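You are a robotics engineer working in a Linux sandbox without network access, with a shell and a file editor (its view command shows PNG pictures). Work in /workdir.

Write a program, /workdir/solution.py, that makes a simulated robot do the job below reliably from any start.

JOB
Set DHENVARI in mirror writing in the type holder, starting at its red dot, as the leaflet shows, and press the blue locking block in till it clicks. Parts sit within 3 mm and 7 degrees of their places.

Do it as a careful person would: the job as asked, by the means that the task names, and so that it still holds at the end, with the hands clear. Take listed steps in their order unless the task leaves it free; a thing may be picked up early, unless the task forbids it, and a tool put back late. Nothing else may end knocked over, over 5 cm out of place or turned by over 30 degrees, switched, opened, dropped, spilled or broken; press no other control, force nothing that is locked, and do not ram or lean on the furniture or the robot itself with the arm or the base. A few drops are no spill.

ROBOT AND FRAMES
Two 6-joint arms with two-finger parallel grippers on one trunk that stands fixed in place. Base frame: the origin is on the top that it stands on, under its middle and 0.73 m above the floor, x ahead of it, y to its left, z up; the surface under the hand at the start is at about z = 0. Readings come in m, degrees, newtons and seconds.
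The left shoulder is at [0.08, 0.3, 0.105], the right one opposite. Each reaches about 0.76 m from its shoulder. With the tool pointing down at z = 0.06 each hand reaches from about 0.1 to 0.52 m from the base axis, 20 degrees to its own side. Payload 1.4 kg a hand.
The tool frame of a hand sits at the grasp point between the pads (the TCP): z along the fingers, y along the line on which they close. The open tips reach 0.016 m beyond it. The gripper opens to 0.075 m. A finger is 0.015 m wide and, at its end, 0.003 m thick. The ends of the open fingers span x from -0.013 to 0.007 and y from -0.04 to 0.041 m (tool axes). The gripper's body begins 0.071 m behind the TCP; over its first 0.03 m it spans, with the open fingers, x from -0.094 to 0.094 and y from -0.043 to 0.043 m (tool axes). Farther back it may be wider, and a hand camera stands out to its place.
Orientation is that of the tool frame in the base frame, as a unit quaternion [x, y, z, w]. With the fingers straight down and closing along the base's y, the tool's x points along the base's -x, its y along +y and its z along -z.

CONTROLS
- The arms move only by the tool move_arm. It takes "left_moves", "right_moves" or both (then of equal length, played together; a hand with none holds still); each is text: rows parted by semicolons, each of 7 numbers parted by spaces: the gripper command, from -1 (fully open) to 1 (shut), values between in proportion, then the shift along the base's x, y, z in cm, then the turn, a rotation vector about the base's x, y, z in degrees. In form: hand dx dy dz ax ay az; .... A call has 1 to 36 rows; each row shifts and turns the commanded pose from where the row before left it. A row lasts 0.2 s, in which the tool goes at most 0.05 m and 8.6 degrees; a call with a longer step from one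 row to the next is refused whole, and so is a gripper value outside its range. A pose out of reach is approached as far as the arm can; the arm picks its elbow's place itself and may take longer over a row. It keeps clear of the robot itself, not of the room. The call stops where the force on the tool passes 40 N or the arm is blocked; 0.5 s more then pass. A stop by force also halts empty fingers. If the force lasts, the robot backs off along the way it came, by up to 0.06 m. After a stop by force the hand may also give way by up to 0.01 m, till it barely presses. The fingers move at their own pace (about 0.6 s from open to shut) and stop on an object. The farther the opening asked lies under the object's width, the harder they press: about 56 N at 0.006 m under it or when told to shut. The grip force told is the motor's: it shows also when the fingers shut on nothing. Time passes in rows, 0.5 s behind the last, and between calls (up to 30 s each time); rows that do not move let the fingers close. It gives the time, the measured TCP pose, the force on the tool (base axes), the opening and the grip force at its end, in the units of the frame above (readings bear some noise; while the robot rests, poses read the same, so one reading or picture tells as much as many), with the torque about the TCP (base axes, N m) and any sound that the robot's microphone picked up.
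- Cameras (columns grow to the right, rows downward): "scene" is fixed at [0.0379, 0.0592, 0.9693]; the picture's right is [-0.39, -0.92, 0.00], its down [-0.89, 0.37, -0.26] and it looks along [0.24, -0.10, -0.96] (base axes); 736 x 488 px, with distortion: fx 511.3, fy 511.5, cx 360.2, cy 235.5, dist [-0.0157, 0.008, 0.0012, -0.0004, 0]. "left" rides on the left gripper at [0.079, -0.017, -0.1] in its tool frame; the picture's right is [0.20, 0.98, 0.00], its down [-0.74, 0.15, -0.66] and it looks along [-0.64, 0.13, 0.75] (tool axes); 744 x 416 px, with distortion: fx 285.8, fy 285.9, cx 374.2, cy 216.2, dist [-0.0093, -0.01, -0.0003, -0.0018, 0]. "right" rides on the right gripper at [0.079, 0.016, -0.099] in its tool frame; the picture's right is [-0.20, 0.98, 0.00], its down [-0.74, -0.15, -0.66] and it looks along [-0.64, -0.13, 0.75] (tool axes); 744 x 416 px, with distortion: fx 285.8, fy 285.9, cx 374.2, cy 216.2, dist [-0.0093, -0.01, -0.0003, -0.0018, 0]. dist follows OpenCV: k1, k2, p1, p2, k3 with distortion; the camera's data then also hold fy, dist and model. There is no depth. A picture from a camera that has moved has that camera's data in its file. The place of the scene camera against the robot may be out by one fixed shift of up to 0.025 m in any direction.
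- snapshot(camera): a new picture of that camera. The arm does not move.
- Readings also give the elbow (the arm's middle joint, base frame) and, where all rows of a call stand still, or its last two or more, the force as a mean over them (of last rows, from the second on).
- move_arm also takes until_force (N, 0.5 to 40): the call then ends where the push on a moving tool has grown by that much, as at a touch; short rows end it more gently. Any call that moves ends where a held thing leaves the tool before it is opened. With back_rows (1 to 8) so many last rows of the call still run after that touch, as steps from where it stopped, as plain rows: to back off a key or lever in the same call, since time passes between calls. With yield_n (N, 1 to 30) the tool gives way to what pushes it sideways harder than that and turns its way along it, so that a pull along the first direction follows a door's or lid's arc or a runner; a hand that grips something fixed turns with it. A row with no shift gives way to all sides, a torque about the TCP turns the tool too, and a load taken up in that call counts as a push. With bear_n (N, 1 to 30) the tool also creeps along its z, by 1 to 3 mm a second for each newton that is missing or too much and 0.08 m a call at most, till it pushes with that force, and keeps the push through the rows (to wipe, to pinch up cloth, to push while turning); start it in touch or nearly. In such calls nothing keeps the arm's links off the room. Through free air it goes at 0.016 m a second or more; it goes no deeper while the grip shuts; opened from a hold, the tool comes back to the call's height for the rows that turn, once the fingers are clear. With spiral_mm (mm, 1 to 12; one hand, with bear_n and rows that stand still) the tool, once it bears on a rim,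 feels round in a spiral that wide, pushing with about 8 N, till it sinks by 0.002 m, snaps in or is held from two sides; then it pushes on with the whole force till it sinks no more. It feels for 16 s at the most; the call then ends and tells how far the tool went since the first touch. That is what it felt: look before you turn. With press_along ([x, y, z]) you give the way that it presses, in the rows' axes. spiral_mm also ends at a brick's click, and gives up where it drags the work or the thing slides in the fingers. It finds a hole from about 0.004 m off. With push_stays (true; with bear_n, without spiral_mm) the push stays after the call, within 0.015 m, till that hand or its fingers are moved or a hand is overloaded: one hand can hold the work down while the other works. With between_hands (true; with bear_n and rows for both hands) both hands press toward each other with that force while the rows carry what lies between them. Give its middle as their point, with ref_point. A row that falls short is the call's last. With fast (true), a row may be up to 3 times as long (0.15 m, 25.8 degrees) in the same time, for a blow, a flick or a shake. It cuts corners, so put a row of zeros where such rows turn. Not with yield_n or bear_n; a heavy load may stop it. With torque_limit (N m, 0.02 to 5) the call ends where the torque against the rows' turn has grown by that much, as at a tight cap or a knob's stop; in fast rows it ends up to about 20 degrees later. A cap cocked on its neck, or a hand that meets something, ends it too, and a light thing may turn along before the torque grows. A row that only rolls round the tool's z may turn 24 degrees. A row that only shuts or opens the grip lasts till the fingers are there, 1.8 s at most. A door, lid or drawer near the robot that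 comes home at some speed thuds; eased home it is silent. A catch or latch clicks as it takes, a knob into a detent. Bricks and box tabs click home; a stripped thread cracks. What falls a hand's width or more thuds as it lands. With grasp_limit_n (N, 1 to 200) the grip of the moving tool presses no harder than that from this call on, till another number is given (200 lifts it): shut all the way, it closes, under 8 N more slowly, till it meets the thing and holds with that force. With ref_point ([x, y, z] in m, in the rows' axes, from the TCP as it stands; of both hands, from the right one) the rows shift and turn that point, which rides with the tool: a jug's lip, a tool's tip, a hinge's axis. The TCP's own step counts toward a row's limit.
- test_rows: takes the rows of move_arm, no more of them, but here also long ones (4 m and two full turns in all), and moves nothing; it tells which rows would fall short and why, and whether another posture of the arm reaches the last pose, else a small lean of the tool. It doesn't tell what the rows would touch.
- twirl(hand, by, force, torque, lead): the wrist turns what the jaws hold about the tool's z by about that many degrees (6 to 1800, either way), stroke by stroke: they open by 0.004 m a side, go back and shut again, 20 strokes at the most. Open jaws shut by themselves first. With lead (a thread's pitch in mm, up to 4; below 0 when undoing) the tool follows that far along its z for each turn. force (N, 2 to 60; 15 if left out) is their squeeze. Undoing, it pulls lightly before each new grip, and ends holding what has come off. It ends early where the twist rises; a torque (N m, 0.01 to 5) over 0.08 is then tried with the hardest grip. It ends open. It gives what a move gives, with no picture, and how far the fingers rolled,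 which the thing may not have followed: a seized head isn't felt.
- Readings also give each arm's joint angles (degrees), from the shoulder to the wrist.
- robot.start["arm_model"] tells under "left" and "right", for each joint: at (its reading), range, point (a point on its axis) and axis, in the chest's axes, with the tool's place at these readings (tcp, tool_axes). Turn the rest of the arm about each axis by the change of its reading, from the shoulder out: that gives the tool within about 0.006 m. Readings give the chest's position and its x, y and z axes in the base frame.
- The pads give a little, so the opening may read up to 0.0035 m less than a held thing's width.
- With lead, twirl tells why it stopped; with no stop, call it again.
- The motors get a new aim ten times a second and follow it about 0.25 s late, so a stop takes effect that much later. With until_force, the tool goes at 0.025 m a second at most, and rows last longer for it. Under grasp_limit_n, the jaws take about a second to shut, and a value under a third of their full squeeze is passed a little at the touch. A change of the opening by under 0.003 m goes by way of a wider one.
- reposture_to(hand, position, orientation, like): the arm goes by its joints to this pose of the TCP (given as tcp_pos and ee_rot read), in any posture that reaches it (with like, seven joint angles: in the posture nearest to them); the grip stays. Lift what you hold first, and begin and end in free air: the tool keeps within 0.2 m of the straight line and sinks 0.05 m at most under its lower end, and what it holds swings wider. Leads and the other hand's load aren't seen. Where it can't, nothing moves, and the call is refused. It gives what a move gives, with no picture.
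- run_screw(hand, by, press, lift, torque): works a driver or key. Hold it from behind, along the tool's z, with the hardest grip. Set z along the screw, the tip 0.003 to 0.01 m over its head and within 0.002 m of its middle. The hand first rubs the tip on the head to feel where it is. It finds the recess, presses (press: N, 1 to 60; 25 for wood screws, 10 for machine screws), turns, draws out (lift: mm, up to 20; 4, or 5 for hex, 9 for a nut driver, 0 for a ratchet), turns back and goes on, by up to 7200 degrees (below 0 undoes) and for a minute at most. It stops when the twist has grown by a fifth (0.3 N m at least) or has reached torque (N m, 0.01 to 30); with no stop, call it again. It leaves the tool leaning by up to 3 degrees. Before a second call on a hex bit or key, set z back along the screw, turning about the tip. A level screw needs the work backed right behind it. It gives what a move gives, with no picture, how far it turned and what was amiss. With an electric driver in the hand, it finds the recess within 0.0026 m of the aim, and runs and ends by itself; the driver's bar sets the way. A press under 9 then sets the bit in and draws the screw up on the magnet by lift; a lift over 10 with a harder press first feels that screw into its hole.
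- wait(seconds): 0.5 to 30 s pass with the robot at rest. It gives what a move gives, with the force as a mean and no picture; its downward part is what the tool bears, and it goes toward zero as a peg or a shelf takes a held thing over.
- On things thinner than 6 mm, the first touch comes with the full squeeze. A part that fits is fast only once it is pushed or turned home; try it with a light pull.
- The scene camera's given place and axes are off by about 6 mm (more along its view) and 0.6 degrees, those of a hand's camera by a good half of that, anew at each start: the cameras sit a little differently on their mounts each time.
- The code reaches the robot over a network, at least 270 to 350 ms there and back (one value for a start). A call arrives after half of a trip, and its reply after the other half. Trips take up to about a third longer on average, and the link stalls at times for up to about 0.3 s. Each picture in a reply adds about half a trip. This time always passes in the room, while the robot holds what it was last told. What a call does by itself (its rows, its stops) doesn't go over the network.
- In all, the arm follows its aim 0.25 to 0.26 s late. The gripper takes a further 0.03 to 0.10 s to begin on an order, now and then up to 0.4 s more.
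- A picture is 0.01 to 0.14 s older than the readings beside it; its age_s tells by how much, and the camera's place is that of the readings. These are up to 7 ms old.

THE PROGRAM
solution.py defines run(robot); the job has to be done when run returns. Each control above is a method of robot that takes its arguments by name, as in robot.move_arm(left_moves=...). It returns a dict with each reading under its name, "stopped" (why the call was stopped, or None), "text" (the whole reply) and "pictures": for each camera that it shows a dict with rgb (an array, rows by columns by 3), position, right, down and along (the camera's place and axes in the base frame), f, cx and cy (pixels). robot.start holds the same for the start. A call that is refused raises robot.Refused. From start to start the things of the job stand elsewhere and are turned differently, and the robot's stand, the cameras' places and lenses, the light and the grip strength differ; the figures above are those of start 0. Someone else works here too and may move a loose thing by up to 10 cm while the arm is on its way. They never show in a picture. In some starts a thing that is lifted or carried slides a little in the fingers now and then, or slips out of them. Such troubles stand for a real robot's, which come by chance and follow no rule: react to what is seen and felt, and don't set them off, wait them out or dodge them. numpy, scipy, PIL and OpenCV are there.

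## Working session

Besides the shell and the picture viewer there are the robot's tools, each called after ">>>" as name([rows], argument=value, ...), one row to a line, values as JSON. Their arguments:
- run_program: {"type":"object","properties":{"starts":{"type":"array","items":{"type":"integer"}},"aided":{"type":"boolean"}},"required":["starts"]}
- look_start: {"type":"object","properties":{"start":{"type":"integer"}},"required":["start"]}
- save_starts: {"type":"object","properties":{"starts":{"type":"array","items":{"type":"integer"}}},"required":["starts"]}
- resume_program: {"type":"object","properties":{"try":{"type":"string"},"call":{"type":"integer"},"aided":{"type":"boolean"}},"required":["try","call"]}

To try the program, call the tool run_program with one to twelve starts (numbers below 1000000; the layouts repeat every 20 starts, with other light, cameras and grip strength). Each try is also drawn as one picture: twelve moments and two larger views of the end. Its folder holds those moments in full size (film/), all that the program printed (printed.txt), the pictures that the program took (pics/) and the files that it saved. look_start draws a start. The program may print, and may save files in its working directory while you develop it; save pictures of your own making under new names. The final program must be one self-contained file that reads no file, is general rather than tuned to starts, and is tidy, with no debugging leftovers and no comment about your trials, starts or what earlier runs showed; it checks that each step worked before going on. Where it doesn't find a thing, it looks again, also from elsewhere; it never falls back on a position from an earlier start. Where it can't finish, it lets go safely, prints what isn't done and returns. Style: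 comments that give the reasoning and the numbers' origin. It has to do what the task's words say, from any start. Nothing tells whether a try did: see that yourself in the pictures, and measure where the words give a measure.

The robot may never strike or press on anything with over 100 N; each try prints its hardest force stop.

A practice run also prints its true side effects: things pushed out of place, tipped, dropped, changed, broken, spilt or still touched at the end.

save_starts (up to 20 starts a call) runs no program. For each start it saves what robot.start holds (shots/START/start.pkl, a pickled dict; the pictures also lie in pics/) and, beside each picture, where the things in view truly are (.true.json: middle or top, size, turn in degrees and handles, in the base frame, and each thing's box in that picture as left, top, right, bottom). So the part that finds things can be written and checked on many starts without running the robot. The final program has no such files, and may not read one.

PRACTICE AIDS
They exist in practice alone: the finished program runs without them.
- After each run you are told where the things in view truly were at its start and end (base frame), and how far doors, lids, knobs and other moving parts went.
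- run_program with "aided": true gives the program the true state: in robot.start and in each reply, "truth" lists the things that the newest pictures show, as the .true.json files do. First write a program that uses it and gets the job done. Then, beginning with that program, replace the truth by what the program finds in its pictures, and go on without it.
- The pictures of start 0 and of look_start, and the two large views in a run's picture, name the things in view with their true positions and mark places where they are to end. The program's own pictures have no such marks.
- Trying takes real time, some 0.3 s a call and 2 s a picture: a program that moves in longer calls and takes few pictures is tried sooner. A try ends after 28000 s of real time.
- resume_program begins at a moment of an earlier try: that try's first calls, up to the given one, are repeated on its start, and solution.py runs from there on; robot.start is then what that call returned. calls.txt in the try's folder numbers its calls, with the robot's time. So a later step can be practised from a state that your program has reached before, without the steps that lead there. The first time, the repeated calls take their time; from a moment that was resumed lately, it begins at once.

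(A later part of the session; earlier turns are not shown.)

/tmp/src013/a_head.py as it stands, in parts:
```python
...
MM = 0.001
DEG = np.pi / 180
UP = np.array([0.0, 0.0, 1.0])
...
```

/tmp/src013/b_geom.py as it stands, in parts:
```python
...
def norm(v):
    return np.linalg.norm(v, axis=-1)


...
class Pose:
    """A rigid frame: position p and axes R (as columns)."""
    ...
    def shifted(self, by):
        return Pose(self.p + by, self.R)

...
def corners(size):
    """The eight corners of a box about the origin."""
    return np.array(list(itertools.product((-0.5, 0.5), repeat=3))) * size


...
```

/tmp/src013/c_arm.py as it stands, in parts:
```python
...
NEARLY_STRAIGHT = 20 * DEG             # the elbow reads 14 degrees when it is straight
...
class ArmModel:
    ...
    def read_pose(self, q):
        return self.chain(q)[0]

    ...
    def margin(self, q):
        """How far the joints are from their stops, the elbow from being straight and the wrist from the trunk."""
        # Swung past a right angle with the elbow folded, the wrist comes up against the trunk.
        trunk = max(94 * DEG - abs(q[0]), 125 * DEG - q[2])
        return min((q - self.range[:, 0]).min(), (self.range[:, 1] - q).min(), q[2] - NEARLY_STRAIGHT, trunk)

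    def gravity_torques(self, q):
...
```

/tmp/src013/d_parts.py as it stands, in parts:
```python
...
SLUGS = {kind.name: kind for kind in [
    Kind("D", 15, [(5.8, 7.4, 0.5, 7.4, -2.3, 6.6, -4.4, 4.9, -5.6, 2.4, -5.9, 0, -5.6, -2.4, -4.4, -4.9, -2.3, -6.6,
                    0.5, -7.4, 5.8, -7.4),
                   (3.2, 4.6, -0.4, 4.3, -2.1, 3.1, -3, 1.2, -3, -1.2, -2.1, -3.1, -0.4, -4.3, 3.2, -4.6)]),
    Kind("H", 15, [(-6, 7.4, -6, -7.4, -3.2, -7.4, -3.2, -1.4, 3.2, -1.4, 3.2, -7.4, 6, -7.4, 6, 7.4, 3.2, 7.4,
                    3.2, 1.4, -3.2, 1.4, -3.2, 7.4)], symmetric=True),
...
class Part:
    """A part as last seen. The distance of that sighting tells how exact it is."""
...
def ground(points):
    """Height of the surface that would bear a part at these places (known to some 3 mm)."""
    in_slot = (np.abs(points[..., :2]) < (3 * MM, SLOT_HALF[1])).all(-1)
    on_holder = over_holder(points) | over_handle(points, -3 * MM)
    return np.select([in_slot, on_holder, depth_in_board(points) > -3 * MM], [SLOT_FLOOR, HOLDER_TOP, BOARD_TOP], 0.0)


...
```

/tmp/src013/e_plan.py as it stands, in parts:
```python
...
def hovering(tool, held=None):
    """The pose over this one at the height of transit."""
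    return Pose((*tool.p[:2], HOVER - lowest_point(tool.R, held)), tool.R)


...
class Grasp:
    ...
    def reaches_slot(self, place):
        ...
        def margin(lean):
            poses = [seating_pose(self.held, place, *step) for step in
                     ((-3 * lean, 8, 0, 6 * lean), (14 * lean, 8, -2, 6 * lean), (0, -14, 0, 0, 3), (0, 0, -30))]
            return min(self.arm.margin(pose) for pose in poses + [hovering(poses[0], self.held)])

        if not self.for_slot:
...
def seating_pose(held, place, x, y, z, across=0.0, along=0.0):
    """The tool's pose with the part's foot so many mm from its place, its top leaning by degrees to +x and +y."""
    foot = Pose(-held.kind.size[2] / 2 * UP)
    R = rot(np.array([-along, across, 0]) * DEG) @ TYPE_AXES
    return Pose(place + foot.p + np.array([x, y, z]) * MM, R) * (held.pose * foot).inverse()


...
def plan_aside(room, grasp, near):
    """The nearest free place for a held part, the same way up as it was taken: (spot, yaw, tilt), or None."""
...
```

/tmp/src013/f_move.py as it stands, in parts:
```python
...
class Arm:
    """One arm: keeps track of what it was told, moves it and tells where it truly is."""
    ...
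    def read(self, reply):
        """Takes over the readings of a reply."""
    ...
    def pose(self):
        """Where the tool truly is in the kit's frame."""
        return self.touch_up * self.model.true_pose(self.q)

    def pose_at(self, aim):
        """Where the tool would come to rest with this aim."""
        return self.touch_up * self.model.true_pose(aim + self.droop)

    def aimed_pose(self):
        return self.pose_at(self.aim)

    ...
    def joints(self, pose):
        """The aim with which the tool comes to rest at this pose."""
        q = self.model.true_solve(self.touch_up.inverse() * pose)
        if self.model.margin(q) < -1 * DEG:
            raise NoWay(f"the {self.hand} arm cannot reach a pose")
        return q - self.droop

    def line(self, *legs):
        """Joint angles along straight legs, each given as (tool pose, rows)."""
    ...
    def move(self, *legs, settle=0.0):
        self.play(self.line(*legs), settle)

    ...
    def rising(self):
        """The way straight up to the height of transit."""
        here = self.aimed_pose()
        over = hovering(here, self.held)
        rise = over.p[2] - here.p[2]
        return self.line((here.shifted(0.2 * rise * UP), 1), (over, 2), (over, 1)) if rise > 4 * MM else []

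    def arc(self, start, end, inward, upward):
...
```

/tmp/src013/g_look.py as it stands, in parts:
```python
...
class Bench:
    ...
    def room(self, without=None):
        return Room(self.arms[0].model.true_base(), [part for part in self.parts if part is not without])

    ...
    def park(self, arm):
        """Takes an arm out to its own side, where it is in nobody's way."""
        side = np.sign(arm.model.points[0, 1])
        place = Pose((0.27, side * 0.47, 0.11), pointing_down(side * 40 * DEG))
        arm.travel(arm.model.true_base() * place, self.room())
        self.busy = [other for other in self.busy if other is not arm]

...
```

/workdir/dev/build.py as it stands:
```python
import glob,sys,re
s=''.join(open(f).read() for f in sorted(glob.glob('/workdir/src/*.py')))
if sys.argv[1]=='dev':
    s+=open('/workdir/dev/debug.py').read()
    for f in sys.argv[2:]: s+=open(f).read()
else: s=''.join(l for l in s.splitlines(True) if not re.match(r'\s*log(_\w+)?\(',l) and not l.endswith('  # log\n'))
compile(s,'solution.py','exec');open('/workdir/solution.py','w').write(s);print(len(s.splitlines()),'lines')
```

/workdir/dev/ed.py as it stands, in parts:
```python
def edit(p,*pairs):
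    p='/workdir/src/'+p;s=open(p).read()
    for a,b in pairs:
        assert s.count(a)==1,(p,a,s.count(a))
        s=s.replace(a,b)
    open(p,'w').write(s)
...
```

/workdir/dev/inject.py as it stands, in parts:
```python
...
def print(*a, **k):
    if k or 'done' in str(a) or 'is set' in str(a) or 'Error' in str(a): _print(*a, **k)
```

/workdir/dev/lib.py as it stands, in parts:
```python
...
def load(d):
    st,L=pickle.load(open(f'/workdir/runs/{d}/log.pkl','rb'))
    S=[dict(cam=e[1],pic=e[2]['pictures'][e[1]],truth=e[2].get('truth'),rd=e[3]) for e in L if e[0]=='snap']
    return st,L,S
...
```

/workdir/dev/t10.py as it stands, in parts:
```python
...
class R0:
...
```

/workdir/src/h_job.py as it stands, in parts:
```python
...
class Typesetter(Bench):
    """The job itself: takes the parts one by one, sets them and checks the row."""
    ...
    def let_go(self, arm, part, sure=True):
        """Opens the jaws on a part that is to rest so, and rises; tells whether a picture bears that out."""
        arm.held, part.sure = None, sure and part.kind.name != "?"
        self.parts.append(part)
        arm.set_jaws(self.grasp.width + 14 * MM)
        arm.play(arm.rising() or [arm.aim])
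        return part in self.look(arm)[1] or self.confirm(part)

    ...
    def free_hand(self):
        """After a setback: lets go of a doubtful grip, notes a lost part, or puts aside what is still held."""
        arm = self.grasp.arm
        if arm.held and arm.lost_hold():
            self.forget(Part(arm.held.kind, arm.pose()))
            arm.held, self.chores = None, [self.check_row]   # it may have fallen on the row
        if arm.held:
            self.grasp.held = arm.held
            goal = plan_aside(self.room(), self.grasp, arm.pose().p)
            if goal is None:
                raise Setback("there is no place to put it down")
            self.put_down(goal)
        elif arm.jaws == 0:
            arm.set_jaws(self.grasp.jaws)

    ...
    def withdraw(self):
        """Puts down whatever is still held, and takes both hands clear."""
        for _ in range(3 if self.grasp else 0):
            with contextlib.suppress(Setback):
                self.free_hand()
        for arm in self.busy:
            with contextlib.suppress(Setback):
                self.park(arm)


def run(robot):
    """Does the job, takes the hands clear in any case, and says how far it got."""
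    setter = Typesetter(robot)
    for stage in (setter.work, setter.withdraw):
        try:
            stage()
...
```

```bash
cd /workdir; grep -E "^(7[34][0-9])\|" runs/014_start1048/log.txt | grep -v "true\|locate" | awk '!s[$0]++' | cut -c1-220 | tail -28; cat /tmp/s1.txt /tmp/s2.txt | grep -o "'[A-Za-z~]*:[^']*'" | sed -E "s/'.~?://; s/[lr]-?[0-9]+/g/g" | sort | uniq -c | sort -rn | head; cat /tmp/s1.txt /tmp/s2.txt | awk '{for(i=1;i<=NF;i++) if($i ~ /\]$/){print $(i+1);break}}' | sort -n | uniq -c | tr '\n' ';'; python - <<'E'
import pickle
st,rec=pickle.load(open('runs/014_start1048/rec.pkl','rb'))
for r in rec[-7:]: print(r[0],r[2].get('right_joint angles'),r[2].get('right_tcp_pos'))
E
```

```text
732| play left 4 t 2013.3 tcp [ 1.1 17.  78.9] off [ 1.1  3.  -3.8  0.7  0.1 -0.2] F [-0.5, -0.1, -2.4] op 0.034 
733| seen D(0.1 -57.2 36.0|-92 up|0.95 0.54) H(-0.0 -42.4 36.0|-89 up|0.98 0.52) E(-0.0 -28.4 36.0|-89 up|0.97 0.56) N(-0.2 -14.3 36.0|-91 up|0.92 0.54) V(-0.1 0.2 36.0|-89 up|0.94 0.39) A(-0.1 15.4 36.0|-89 up|0.98 0.57
733| set A True [-0.1 -0.1  0.   0.   0.   0.6]
733| PLAN R right 1 -27. 0.034 0.02 -1 None
734| play left 12 t 2019. tcp [-50.7 308.7 110.5] off [-1.5 -4.5 -5.2  0.1  1.6 -0.5] F [-0.2, -0.7, -2.8] op 0.034 
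735| play right 12 t 2022.3 tcp [  91.8 -305.3   88.6] off [ 0.5 -1.9  7.   0.1 -1.  -0.8] F [-0.1, -0.2, 2.0] op 0.0435 
736| seen R(94.0 -302.6 24.0|-123 up|0.94 0.69) S(-14.9 -149.5 24.0|84 up|0.92 0.62) O(65.1 -194.4 24.0|-89 up|0.94 0.66)
737| play right 11 t 2026.5 tcp [  91.2 -304.5   61.9] off [-1.4  0.1  1.3 -0.1 -0.4 -0.2] F [-2.0, -1.3, -0.9] op 0.0339 
738| play right 12 t 2029.8 tcp [  92.9 -304.8   41.3] off [ 0.2 -0.2  0.7 -0.1 -0.4  0.2] F [1.5, 0.7, -0.7] op 0.0339 
739| seen R(93.6 -303.6 24.0|-123 up|0.84 0.63) S(-15.9 -146.0 24.0|84 up|0.00 0.70) O(64.7 -194.7 24.0|-91 up|0.81 0.70)
739| grasp miss [-0.2 -0.7 -0.4]
740| play right 1 t 2031.9 tcp [  92.  -305.2   41. ] off [ 0.3 -0.4  0.6 -0.  -0.4  0.1] F [-0.4, 0.5, -0.5] op 0.0189 
740| gripped R 0.02 0.0199 [19.9]
741| play right 18 t 2036.5 tcp [  1.9  33.6 100.4] off [ 2.9 -1.   4.4  0.4  0.2  0.3] F [-0.1, -0.6, 0.0] op 0.0189 
742| held R 0.52 0.42 [3. 0. 0.] 0.17
742| seen V(-0.5 0.2 36.0|-91 up|0.95 0.48) A(-0.1 15.2 36.0|-89 up|0.97 0.48)
743| play right 12 t 2040.8 tcp [ 0.6 34.2 68.3] off [ 1.7 -0.5 -1.6 -0.3  0.1  0.2] F [-3.0, -4.1, -2.1] op 0.0189 
744| held R 0.53 0.40 [3.  0.  0.6] 0.18
744| seen N(-0.5 -14.9 36.0|-90 up|0.96 0.38) V(-0.5 -0.1 36.0|-91 up|0.96 0.36)
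744|     foot R [-2.7  6.  15.2] [-0.2 -5.9  0.3]
745| play right 5 t 2043.7 tcp [-0.7 35.1 61.4] off [ 0.4  0.4  6.6  0.4 -0.4  0.1] F [3.9, 7.6, 4.4] op 0.0189 
745|     foot R [-2.5  6.5  8.6] [ 0.4 -6.4  0.1]
746| play right 14 t 2047.3 tcp [-5.7 36.1 54.2] off [ 7.4  1.5  2.3  0.8 -1.2 -0.4] F [2.3, 3.4, 1.0] op 0.0189 
746|     foot R [2.  7.8 1.4] [ 0.8 -7.2 -0.4]
747| play right 6 t 2049.3 tcp [ 0.3 35.6 52.9] off [ 0.4  0.9  7.8  0.8 -0.9 -0.2] F [0.5, 0.8, 0.5] op 0.0189 
747|     foot R [-0.8  7.3 -0.1] [ 0.8 -0.9 -0.2]
747| SETBACK R the right arm cannot reach a pose 
747| cpu 580.5238
     35 *g,g'
      3 *g,g,g'
      1 g!W!Wg!W!Wg,g'
     12 9;     36 10;     55 11;     24 12;     20 13;      7 14;      3 15;      1 16;move_arm [62.1, 55.1, 0.0, 30.3, 69.7, 81.6, -28.7] [0.3111, 0.1813, 0.1008]
snapshot None None
move_arm [62.5, 52.4, 0.0, 42.6, 60.6, 82.1, -28.3] [0.3083, 0.1825, 0.0684]
snapshot None None
move_arm [62.5, 51.1, 0.0, 46.7, 57.1, 82.1, -28.2] [0.3087, 0.1833, 0.0619]
move_arm [63.4, 49.2, 0.0, 52.0, 52.7, 83.3, -27.2] [0.3039, 0.1847, 0.0546]
move_arm [60.9, 54.7, 0.0, 41.5, 60.7, 77.0, -27.3] [0.3091, 0.1838, 0.0536]
```

```bash
cd /workdir/dev; python - <<'E'
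from ed import *
edit('c_arm.py',
('''        return min((q - self.range[:, 0]).min(), (self.range[:, 1] - q).min(), q[2] - NEARLY_STRAIGHT, trunk)
''','''        # The elbow's last 10 degrees add only 5 mm of reach, so they count as 4.
        stretch = 0.4 * (q[2] - NEARLY_STRAIGHT)
        return min((q - self.range[:, 0]).min(), (self.range[:, 1] - q).min(), stretch, trunk)
'''))
edit('e_plan.py',
('''            poses = [seating_pose(self.held, place, *step) for step in
                     ((-3 * lean, 8, 0, 6 * lean), (14 * lean, 8, -2, 6 * lean), (0, -14, 0, 0, 3), (0, 0, -30))]
            return min(self.arm.margin(pose) for pose in poses + [hovering(poses[0], self.held)])
''','''            # The outermost poses of Typesetter.seat, and the way in and out.
            poses = [seating_pose(self.held, place, *step) for step in
                     ((-3 * lean, 8, 0, 6 * lean), (14 * lean, 8, -2, 6 * lean), (0, 8, 0, 0, 3), (0, -14, 0, 0, 3),
                      (0, 0, -30), (0, -3, 0, 0, 1.5))]
            return min(self.arm.margin(pose) for pose in poses + [hovering(poses[0], self.held), hovering(poses[-1])])
'''))
edit('f_move.py',
('''        return self.line((here.shifted(0.2 * rise * UP), 1), (over, 2), (over, 1)) if rise > 4 * MM else []
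''','''        if rise < 4 * MM:
            return []
        with contextlib.suppress(NoWay):
            return self.line((here.shifted(0.2 * rise * UP), 1), (over, 2), (over, 1))
        # With a joint at its end, the arm can still be raised as a whole from the shoulder.
        lever = norm((self.model.read_pose(self.aim).p - self.model.points[1])[:2])
        return [self.aim - share * rise / lever * np.eye(6)[1] for share in (0.2, 0.6, 1, 1)]
'''),
('''        """The way straight up to the height of transit."""''','''        """The way up to the height of transit."""'''))
edit('h_job.py',
('''            goal = plan_aside(self.room(), self.grasp, arm.pose().p)
            if goal is None:
''','''            goal = plan_aside(self.room(), self.grasp, arm.pose().p)
            if goal is None:
'''),
('''        for arm in self.busy:
            with contextlib.suppress(Setback):
                self.park(arm)
''','''        for arm in self.busy:
            if arm.held:   # there is no way to a free spot, so it is lowered where it is
                held = Part(arm.held.kind, arm.pose() * arm.held.pose)
                with contextlib.suppress(Setback):
                    arm.move((arm.pose().shifted((ground(held.pose.p) - held.corners()[:, 2].min()) * UP), 8))
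                with contextlib.suppress(Setback):
                    self.let_go(arm, held)
            with contextlib.suppress(Setback):
                self.park(arm)
'''))
E
cd ..; python dev/build.py dev; export OMP_NUM_THREADS=1 OPENBLAS_NUM_THREADS=1; (timeout 550 python dev/t10.py 0 1 2 3 4 5 6 7 8 9 > /tmp/a.txt 2>&1 &  timeout 550 python dev/t10.py 10 11 12 13 14 15 16 17 18 19 > /tmp/b.txt 2>&1; wait); cat /tmp/a.txt /tmp/b.txt; cat > dev/t35.py <<'E'
from t10 import *
st,rec=pickle.load(open('runs/014_start1048/rec.pkl','rb'))
a=Arm(R0(st),'right');a.model.base=Pose((-.303,-.155,0));a.read(rec[-1][2]);a.aim=a.q
for d in (0,.008,.014):
    a.aim=a.joints(a.pose().shifted((0,d,0)));a.held=Part(SLUGS['R'],Pose((0,0,.015)))
    print(a.aim/DEG,a.aimed_pose().p*1e3,hovering(a.aimed_pose(),a.held).p*1e3)
    for q in a.rising(): print('   ',q/DEG,a.pose_at(q).p*1e3)
E
python dev/t35.py
```

```text
2089 lines
0 11 D:l0L H:l0L E~:l14,l41,l0L N:r0L V:l0L A:l-14 R:r0L I:l-14 b:r-14 27s
1 12 D:l0L H:l0L E:l0L N~:l0,r41,r0L V:r-27 A:l-14 R:r0,l0L I:l0L b:r-14 41s
2 12 D~:l14n,l-41,l0L H:l0 E:l0 N:l-14 V:r0,l0 A:l14L R:l14L I:l0 b:l-27 27s
3 11 D:l0nL H:l-14 E:l0 N:l0 V:l0 A:l0 R:r0,l0 I:r-27L b~:r-41,l0 22s
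4 11 D:l14L H:l0 E:*l-27n,r-14L N:l0 V:r0,l0 A:l0 R:r-27 I:l0 b:r-27L 10s
5 10 D:l0 H:l0 E:l0 N:l-27 V:l27 A:l0 R:l-14 I:l0 b:r0,l0 5s
6 14 D:l0,l0L H~:l-41!h,l0L E:l0L N:r-14 V:l0L A:l0L R:r0,r0L I~:r0,r41,l0L b:r-14 64s
7 10 D:r-14 H:l0 E:l14L N:r-14L V:l0 A:l-27 R:r0,l0 I:l0 b:l-14 4s
8 9 D:l0 E:l0 N:l-27 V:r-27L A:l0 R:r0,l0 I:l0 b:l-27 4s
9 10 D:l-14 H:l0L E:l0L N:l0L V:r14,r0L A:l0L R:r0L I:l0L b:r-14 3s
10 12 D:l0L H:l0L E:r0,r0L N:l0L V:r0L A:l0,l0L R~:l-41,r0L I:l0L b:r-14 12s
11 10 D:l0L H:l-14 E:r-27 N:r0L V:r0L A:l0,l0L R:r-27 I:l0L b:r-14 4s
12 11 D:l-14,l0L H:*l-27,l0 E:l0 N:l0 V:r-14L A:l0 R:l14L I:l0 b:r-27L 9s
13 10 D:r0 H:l0L E:r0 N:r0 V:l0L A:l0,l0L R:r0L I:l0L b:r0L 4s
14 11 D:l0,l0L H:l0L E:r0,r0L N:r0L V:r0L A:r0L R:r-14 I:l0L b:r-14 4s
15 11 D:l-14L H:l-14 E:l-14 N:r0L V:r0L A:l0,l0L R:r0,r0L I:l0L b:r-14 6s
16 13 D:l0L H:l-14 E~:r-41,r-14L N:r-14L V:r14,l0 A:l0 R:l-14 I:l-14 b~:*r14n,r-41,l0 37s
17 15 D:l0L H~:l0,l41!h,l0L E~:l14,l41!h,l0L N:l0L V:r0,r0L A:l0,l0L R:r0L I:l0L b:r-14 64s
18 13 D:l0L H:l0L E:l0,l0L N:l0L V:r0,l0L A:l0,l0 R:r0,l0 I:l0 b:r-14L 7s
19 10 D:l0 H:l0 E:l-27,l0 N:l-27 V:l0 A:l0 R:l14L I:l0 b:l-27 4s
[ 60.87  54.62  41.75  60.55  76.97 -27.2 ] [ 6.1 28.8 53.6] [ 6.1  28.8  93.36]
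    [ 60.87  53.77  41.75  60.55  76.97 -27.2 ] [ 6.45 29.41 61.39]
    [ 60.87  52.06  41.75  60.55  76.97 -27.2 ] [ 6.96 30.34 76.99]
    [ 60.87  50.36  41.75  60.55  76.97 -27.2 ] [ 7.26 30.86 92.63]
    [ 60.87  50.36  41.75  60.55  76.97 -27.2 ] [ 7.26 30.86 92.63]
[ 61.3   58.15  35.1   63.57  77.14 -26.8 ] [ 6.1 36.8 53.6] [ 6.1  36.8  93.36]
    [ 61.3   57.31  35.1   63.57  77.14 -26.8 ] [ 6.44 37.41 61.39]
    [ 61.3   55.63  35.1   63.57  77.14 -26.8 ] [ 6.94 38.33 76.99]
    [ 61.3   53.95  35.1   63.57  77.14 -26.8 ] [ 7.22 38.84 92.63]
    [ 61.3   53.95  35.1   63.57  77.14 -26.8 ] [ 7.22 38.84 92.63]
[ 61.61  61.73  28.23  66.81  77.26 -26.5 ] [ 6.1 42.8 53.6] [ 6.1  42.8  93.36]
    [ 61.61  60.9   28.23  66.81  77.26 -26.5 ] [ 6.43 43.4  61.39]
    [ 61.61  59.23  28.23  66.81  77.26 -26.5 ] [ 6.93 44.32 77.  ]
    [ 61.61  57.57  28.23  66.81  77.26 -26.5 ] [ 7.2  44.83 92.63]
    [ 61.61  57.57  28.23  66.81  77.26 -26.5 ] [ 7.2  44.83 92.63]
```

```bash
cd /workdir; export OMP_NUM_THREADS=1 OPENBLAS_NUM_THREADS=1; (python dev/t34.py 3 1500 > /tmp/s1.txt 2>&1 &) ; for s in 1053 1045; do echo == $s; grep -E "SETBACK|CHECK|EXTRA|INJECT" runs/014_start$s/log.txt | cut -c1-120 | sed -E "s/SETBACK //; s/[][',]//g" | tr '\n' ';'; echo; done; grep -h SETBACK runs/014*/log.txt runs/013*/log.txt | grep -v "cannot reach" | sed -E 's/^[0-9]+\| SETBACK [A-Za-z]+ //; s/row [0-9]+//' | cut -c1-60 | sort | uniq -c | sort -rn
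```

```text
== 1053
74| D the right arm was stopped: stopped in row 13 (right hand): the held thing left the tool; the commanded pos;75| CHECK  ;99| D it does not show where it was ;118| D it does not show where it was ;207| INJECT N -14.2 -44.1  36.  -4.5 -2.9  0. ;209| N it has slipped out of the fingers ;212| CHECK D H E ;285| A it has slipped out of the fingers ;288| CHECK D H E N V ;330| INJECT A  0.4 18.5 36.  5.2 0.6 0. ;332| A it has slipped out of the fingers ;335| CHECK D H E N V ;441| INJECT block  -0.9 -18.7  36.  4.5 1.1 0. ;443| block it has slipped out of the fingers ;450| CHECK D H E N V A R I N;506| A what was taken for a part does not show from other sides ;561| I it does not show where it was ;590| I it has not come to sit in its place ;596| CHECK D H E N V A R R;605| R it does not show where it was ;613| R the right arm was stopped: stopped in row 9 (right hand): the held thing left the tool; the commanded pos;617| CHECK D H E N V A ;635| R it does not show where it was ;667| R it has slipped out of the fingers ;674| CHECK D H E N V A A;706| R what was taken for a part does not show from other sides ;725| R it does not show where it was ;793| I it does not show where it was ;832| block the left arm was stopped: stopped in row 10 (left hand): the held thing left the tool; the commanded ;836| CHECK D H E N V A R I ;905| block it did not click ;913| CHECK D H E N V A R I ;922| block it does not show where it was ;951| block it did not click ;959| CHECK D H E N V A R I ;967| block it does not show where it was ;1010| EXTRA {heard: snap};1016| CHECK D H E N V A R I block ;
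== 1045
87| INJECT H -10.3 -39.3  36.  2.1 0.5 0. ;89| H it has slipped out of the fingers ;92| CHECK D ;108| H the fingers did not shut on it ;128| H the fingers did not shut on it ;148| H the fingers did not shut on it ;206| H the fingers did not shut on it ;224| H the fingers did not shut on it ;320| INJECT N  14.4 -31.9  36.  -2.8  1.2  0. ;322| N it has slipped out of the fingers ;329| CHECK D H E D;397| D something is in the fingers way ;592| INJECT R  2.4 10.7 36.  1.3 6.3 0. ;594| R it has slipped out of the fingers ;597| CHECK D H E N V A ;661| R it does not show where it was ;738| INJECT block -12.    2.6  36.  4.2 6.7 0. ;740| block it has slipped out of the fingers ;745| CHECK D H E N V A R I ;767| block it lies otherwise than it looked ;813| block it did not click ;823| CHECK D H E N V A R I ;858| block it did not go into the slot ;868| CHECK D H E N V A R I ;893| block it did not click ;901| CHECK D H E N V A R I ;927| block it does not show where it was ;959| EXTRA {heard: snap};967| CHECK D H E N V A R I block ;
     32 it has slipped out of the fingers 
     30 it does not show where it was 
     10 the left arm was stopped: stopped in  (left hand): the held 
     10 it did not click 
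      9 the right arm was stopped: stopped in  (right hand): the hel
      5 what was taken for a part does not show from other sides 
      5 the fingers did not shut on it 
      3 the fingers do not get round it 
      2 it lies otherwise than it looked 
      2 it has not come to sit in its place 
      1 something is in the fingers' way 
      1 it did not go into the slot 
```

```bash
cd /workdir; python dev/build.py final; awk 'length>120{print FILENAME":"FNR": "length}' solution.py; grep -nE "log\(|_tb|open\(|pickle|truth" solution.py; grep -niE "trial|earlier|run [0-9]|start [0-9]|layout|debug|todo|tested|tried" solution.py; sed -n '/^    def free_hand/,$p' solution.py
```

```text
2018 lines
158:        return np.log(self.rgb.astype(np.float32) + offset)
756:        self.light = np.log(cv2.GaussianBlur(view.rgb.astype(np.float32).mean(-1), (0, 0), 0.6) + 40)
1207:    """A step did not turn out as it should; the part is looked for and tried again."""
1730:        self.grasp = None      # the grasp last tried
1971:        """Takes one step after another; what goes wrong is looked at afresh and tried another way."""
    def free_hand(self):
        """After a setback: lets go of a doubtful grip, notes a lost part, or puts aside what is still held."""
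        arm = self.grasp.arm
        if arm.held and arm.lost_hold():
            self.forget(Part(arm.held.kind, arm.pose()))
            arm.held, self.chores = None, [self.check_row]   # it may have fallen on the row
        if arm.held:
            self.grasp.held = arm.held
            goal = plan_aside(self.room(), self.grasp, arm.pose().p)
            if goal is None:
                raise Setback("there is no place to put it down")
            self.put_down(goal)
        elif arm.jaws == 0:
            arm.set_jaws(self.grasp.jaws)

    def step(self, part, kind):
        """Does the next thing toward setting a part, which is of this kind or yet unread."""
        if part.kind is kind and kind is not BLOCK and in_place(part):
            self.row.append(kind.name)
            return
        place = place_of(kind).p
        in_the_way = [other for other in self.parts if other.on_type()] or [
            other for other in self.parts if other is not part and other.kind.name not in self.row
            and (np.abs(other.pose.p - place) < (0.035, 0.04, 1)).all()]
        part = max(in_the_way, key=lambda other: other.pose.p[1], default=part)
        if not part.sure:
            self.examine(part)
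            return
        room, target = self.room(part), place if part.kind is kind else None
        grasp = None if in_the_way or part.leaning() else plan_move(self.arms, room, part, target, self.failed)
        grasp = grasp or plan_rescue(self.arms, room, part, self.failed)
        if grasp is None:
            self.forget(part)
            raise Setback("there is no way to get hold of it")
        self.failed.append(grasp.style())
        self.take(part, grasp)
        if grasp.goal:
            self.put_down(grasp.goal)
        else:
            self.seat()
        self.failed.pop()

    def work(self):
        """Takes one step after another; what goes wrong is looked at afresh and tried another way."""
        setbacks = 0
        for _ in range(MOST_STEPS):
            kind = ORDER[min(len(self.row), len(ORDER) - 1)]
            try:
                if self.grasp:
                    self.free_hand()
                if self.chores:
                    self.chores[0]()
                    self.chores.pop(0)
                    continue
                part = len(self.row) < len(ORDER) and setbacks < MOST_SETBACKS and self.find(kind)
                if not part:
                    return
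                self.step(part, kind)
            except (Setback, ValueError, cv2.error) as setback:   # the latter two: a picture that gives no fit
                setbacks += 1
                print(f"{kind.name}: {setback}")

    def withdraw(self):
        """Puts down whatever is still held, and takes both hands clear."""
        for _ in range(3 if self.grasp else 0):
            with contextlib.suppress(Setback):
                self.free_hand()
        for arm in self.busy:
            if arm.held:   # there is no way to a free spot, so it is lowered where it is
                held = Part(arm.held.kind, arm.pose() * arm.held.pose)
                with contextlib.suppress(Setback):
                    arm.move((arm.pose().shifted((ground(held.pose.p) - held.corners()[:, 2].min()) * UP), 8))
                with contextlib.suppress(Setback):
                    self.let_go(arm, held)
            with contextlib.suppress(Setback):
                self.park(arm)


def run(robot):
    """Does the job, takes the hands clear in any case, and says how far it got."""
    setter = Typesetter(robot)
    for stage in (setter.work, setter.withdraw):
        try:
            stage()
        except Exception as error:
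            print(f"Cannot go on: {error!r}")
    missing = [kind.name for kind in ORDER[len(setter.row):]]
    if missing or setter.chores:
        print("Not done:", "still to be set are " + ", ".join(missing) if missing else "the last check")
    else:
        print(f"{WORD} is set, and the block has clicked in.")
```

```bash
cd /workdir; ls; wc -l solution.py; grep -E "FAIL|LOOP" /tmp/s1.txt | head; tail -3 /tmp/s1.txt; pgrep -af t34
```

```text
dev
pics
runs
shots
solution.py
src
start0
v
2018 solution.py
[0.3  0.01] 10 []
[0.3 0.1] 9 []
[0.3  0.01] 9 []
```

```bash
cd /workdir; sed -n 1,120p solution.py
```

```text
"""Sets DHENVARI in mirror writing in the type holder and presses the locking block home.

The slot is 1.4 mm wider than a slug, while the arms' readings are off by millimetres and degrees.
So the holder itself is the measuring standard:
1. A hand camera finds the red dot. Pictures of the kit's straight edges calibrate each arm, and
   every later picture is tied to those edges again.
2. Parts are found by colour, and measured by fitting a box and a letter to the picture.
3. Each part is gripped across the line of type, if need be after being stood up or handed on.
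   It is slid into the slot at a slant, so that the walls guide the soft arm, and pushed toward
   the dot. The block comes last and is pressed until its catch is heard.
4. Each grip is checked by the jaws' opening and each placing by a picture. After a setback the
   part is sought afresh, so one that was moved or dropped is dealt with like any other.

Lengths are in metres and angles in radians, unless said otherwise.
"""
import contextlib
import copy
import heapq
import itertools
import re

import cv2
import numpy as np
from scipy.spatial.transform import Rotation

MM = 0.001
DEG = np.pi / 180
UP = np.array([0.0, 0.0, 1.0])
HANDS = ("left", "right")

# ------------------------------------------------------------------------------- the kit
# All planning is done in the kit's frame: origin on the table under the middle of the slot,
# x toward the handle, y away from the red dot. The sizes are measured in pictures of the kit.
HOLDER_TOP = 34 * MM
HOLDER_HALF = (40 * MM, 86.5 * MM)
SLOT_HALF = (10.7 * MM, 64.5 * MM)
SLOT_FLOOR = 24 * MM
TYPE_TOP = SLOT_FLOOR + 24 * MM
HANDLE_X = (40 * MM, 132 * MM)
HANDLE_HALF_Y = 11 * MM
RED_DOT = np.array([0.0, -75.5 * MM, HOLDER_TOP])
BOARD_TOP = 12 * MM
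BOARD_X = (-90 * MM, 170 * MM)
BOARD_HALF_Y = 360 * MM
RAIL_X = 162 * MM
RAIL_TOP = 36 * MM


# ------------------------------------------------------------------------------- geometry
def rot(vector):
    return cv2.Rodrigues(np.asarray(vector, float))[0]


def rot_z(angle):
    return rot([0, 0, angle])


def rotvec(matrix):
    return Rotation.from_matrix(matrix).as_rotvec()


def cross_matrix(v):
    return np.array([[0, -v[2], v[1]], [v[2], 0, -v[0]], [-v[1], v[0], 0]])


def norm(v):
    return np.linalg.norm(v, axis=-1)


def levelling(direction, goal):
    """The least rotation that turns one unit vector into another."""
    axis = np.cross(direction, goal)
    return rot(axis * np.arctan2(norm(axis), np.dot(direction, goal)) / max(norm(axis), 1e-9))


class Pose:
    """A rigid frame: position p and axes R (as columns)."""

    def __init__(self, p=(0, 0, 0), R=None):
        self.p = np.array(p, float)
        self.R = np.eye(3) if R is None else np.array(R, float)

    def __mul__(self, other):
        return Pose(self.p + self.R @ other.p, self.R @ other.R)

    def inverse(self):
        return Pose(-self.R.T @ self.p, self.R.T)

    def apply(self, points):
        return np.asarray(points) @ self.R.T + self.p

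    def shifted(self, by):
        return Pose(self.p + by, self.R)

    def moved(self, twist):
        """Shifted by twist[:3] and turned about its own origin by twist[3:] (outer axes)."""
        return Pose(self.p + twist[:3], rot(twist[3:]) @ self.R)

    def minus(self, other):
        """The twist that moves other onto this pose."""
        return np.r_[self.p - other.p, rotvec(self.R @ other.R.T)]


def pointing_down(yaw, tilt=0.0):
    """Tool axes: fingers down, the camera on the side opposite to yaw, raised by tilt."""
    return rot_z(yaw) @ np.diag([-1.0, 1.0, -1.0]) @ rot([0, tilt, 0])


def corners(size):
    """The eight corners of a box about the origin."""
    return np.array(list(itertools.product((-0.5, 0.5), repeat=3))) * size


def sample(image, pixels):
    """Bilinear values of an image at an array of (column, row) places."""
    flat = pixels.reshape(-1, 2).astype(np.float32)
    count = len(flat)
    grid = np.pad(flat, ((0, -count % 1024), (0, 0))).reshape(-1, 1024, 2)
    values = cv2.remap(image, grid, None, cv2.INTER_LINEAR, borderMode=cv2.BORDER_REPLICATE)
    return values.reshape((-1,) + image.shape[2:])[:count].reshape(pixels.shape[:-1] + image.shape[2:])
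```

```bash
cd /workdir; wc -l /tmp/s1.txt; cp solution.py /tmp/final_a.py; md5sum solution.py; python -c "import ast;ast.parse(open('solution.py').read());print('ok')"; kill 7325
```

```text
6 /tmp/s1.txt
68eecd6587b8e4a4bcc3126155b96951  solution.py
ok
```

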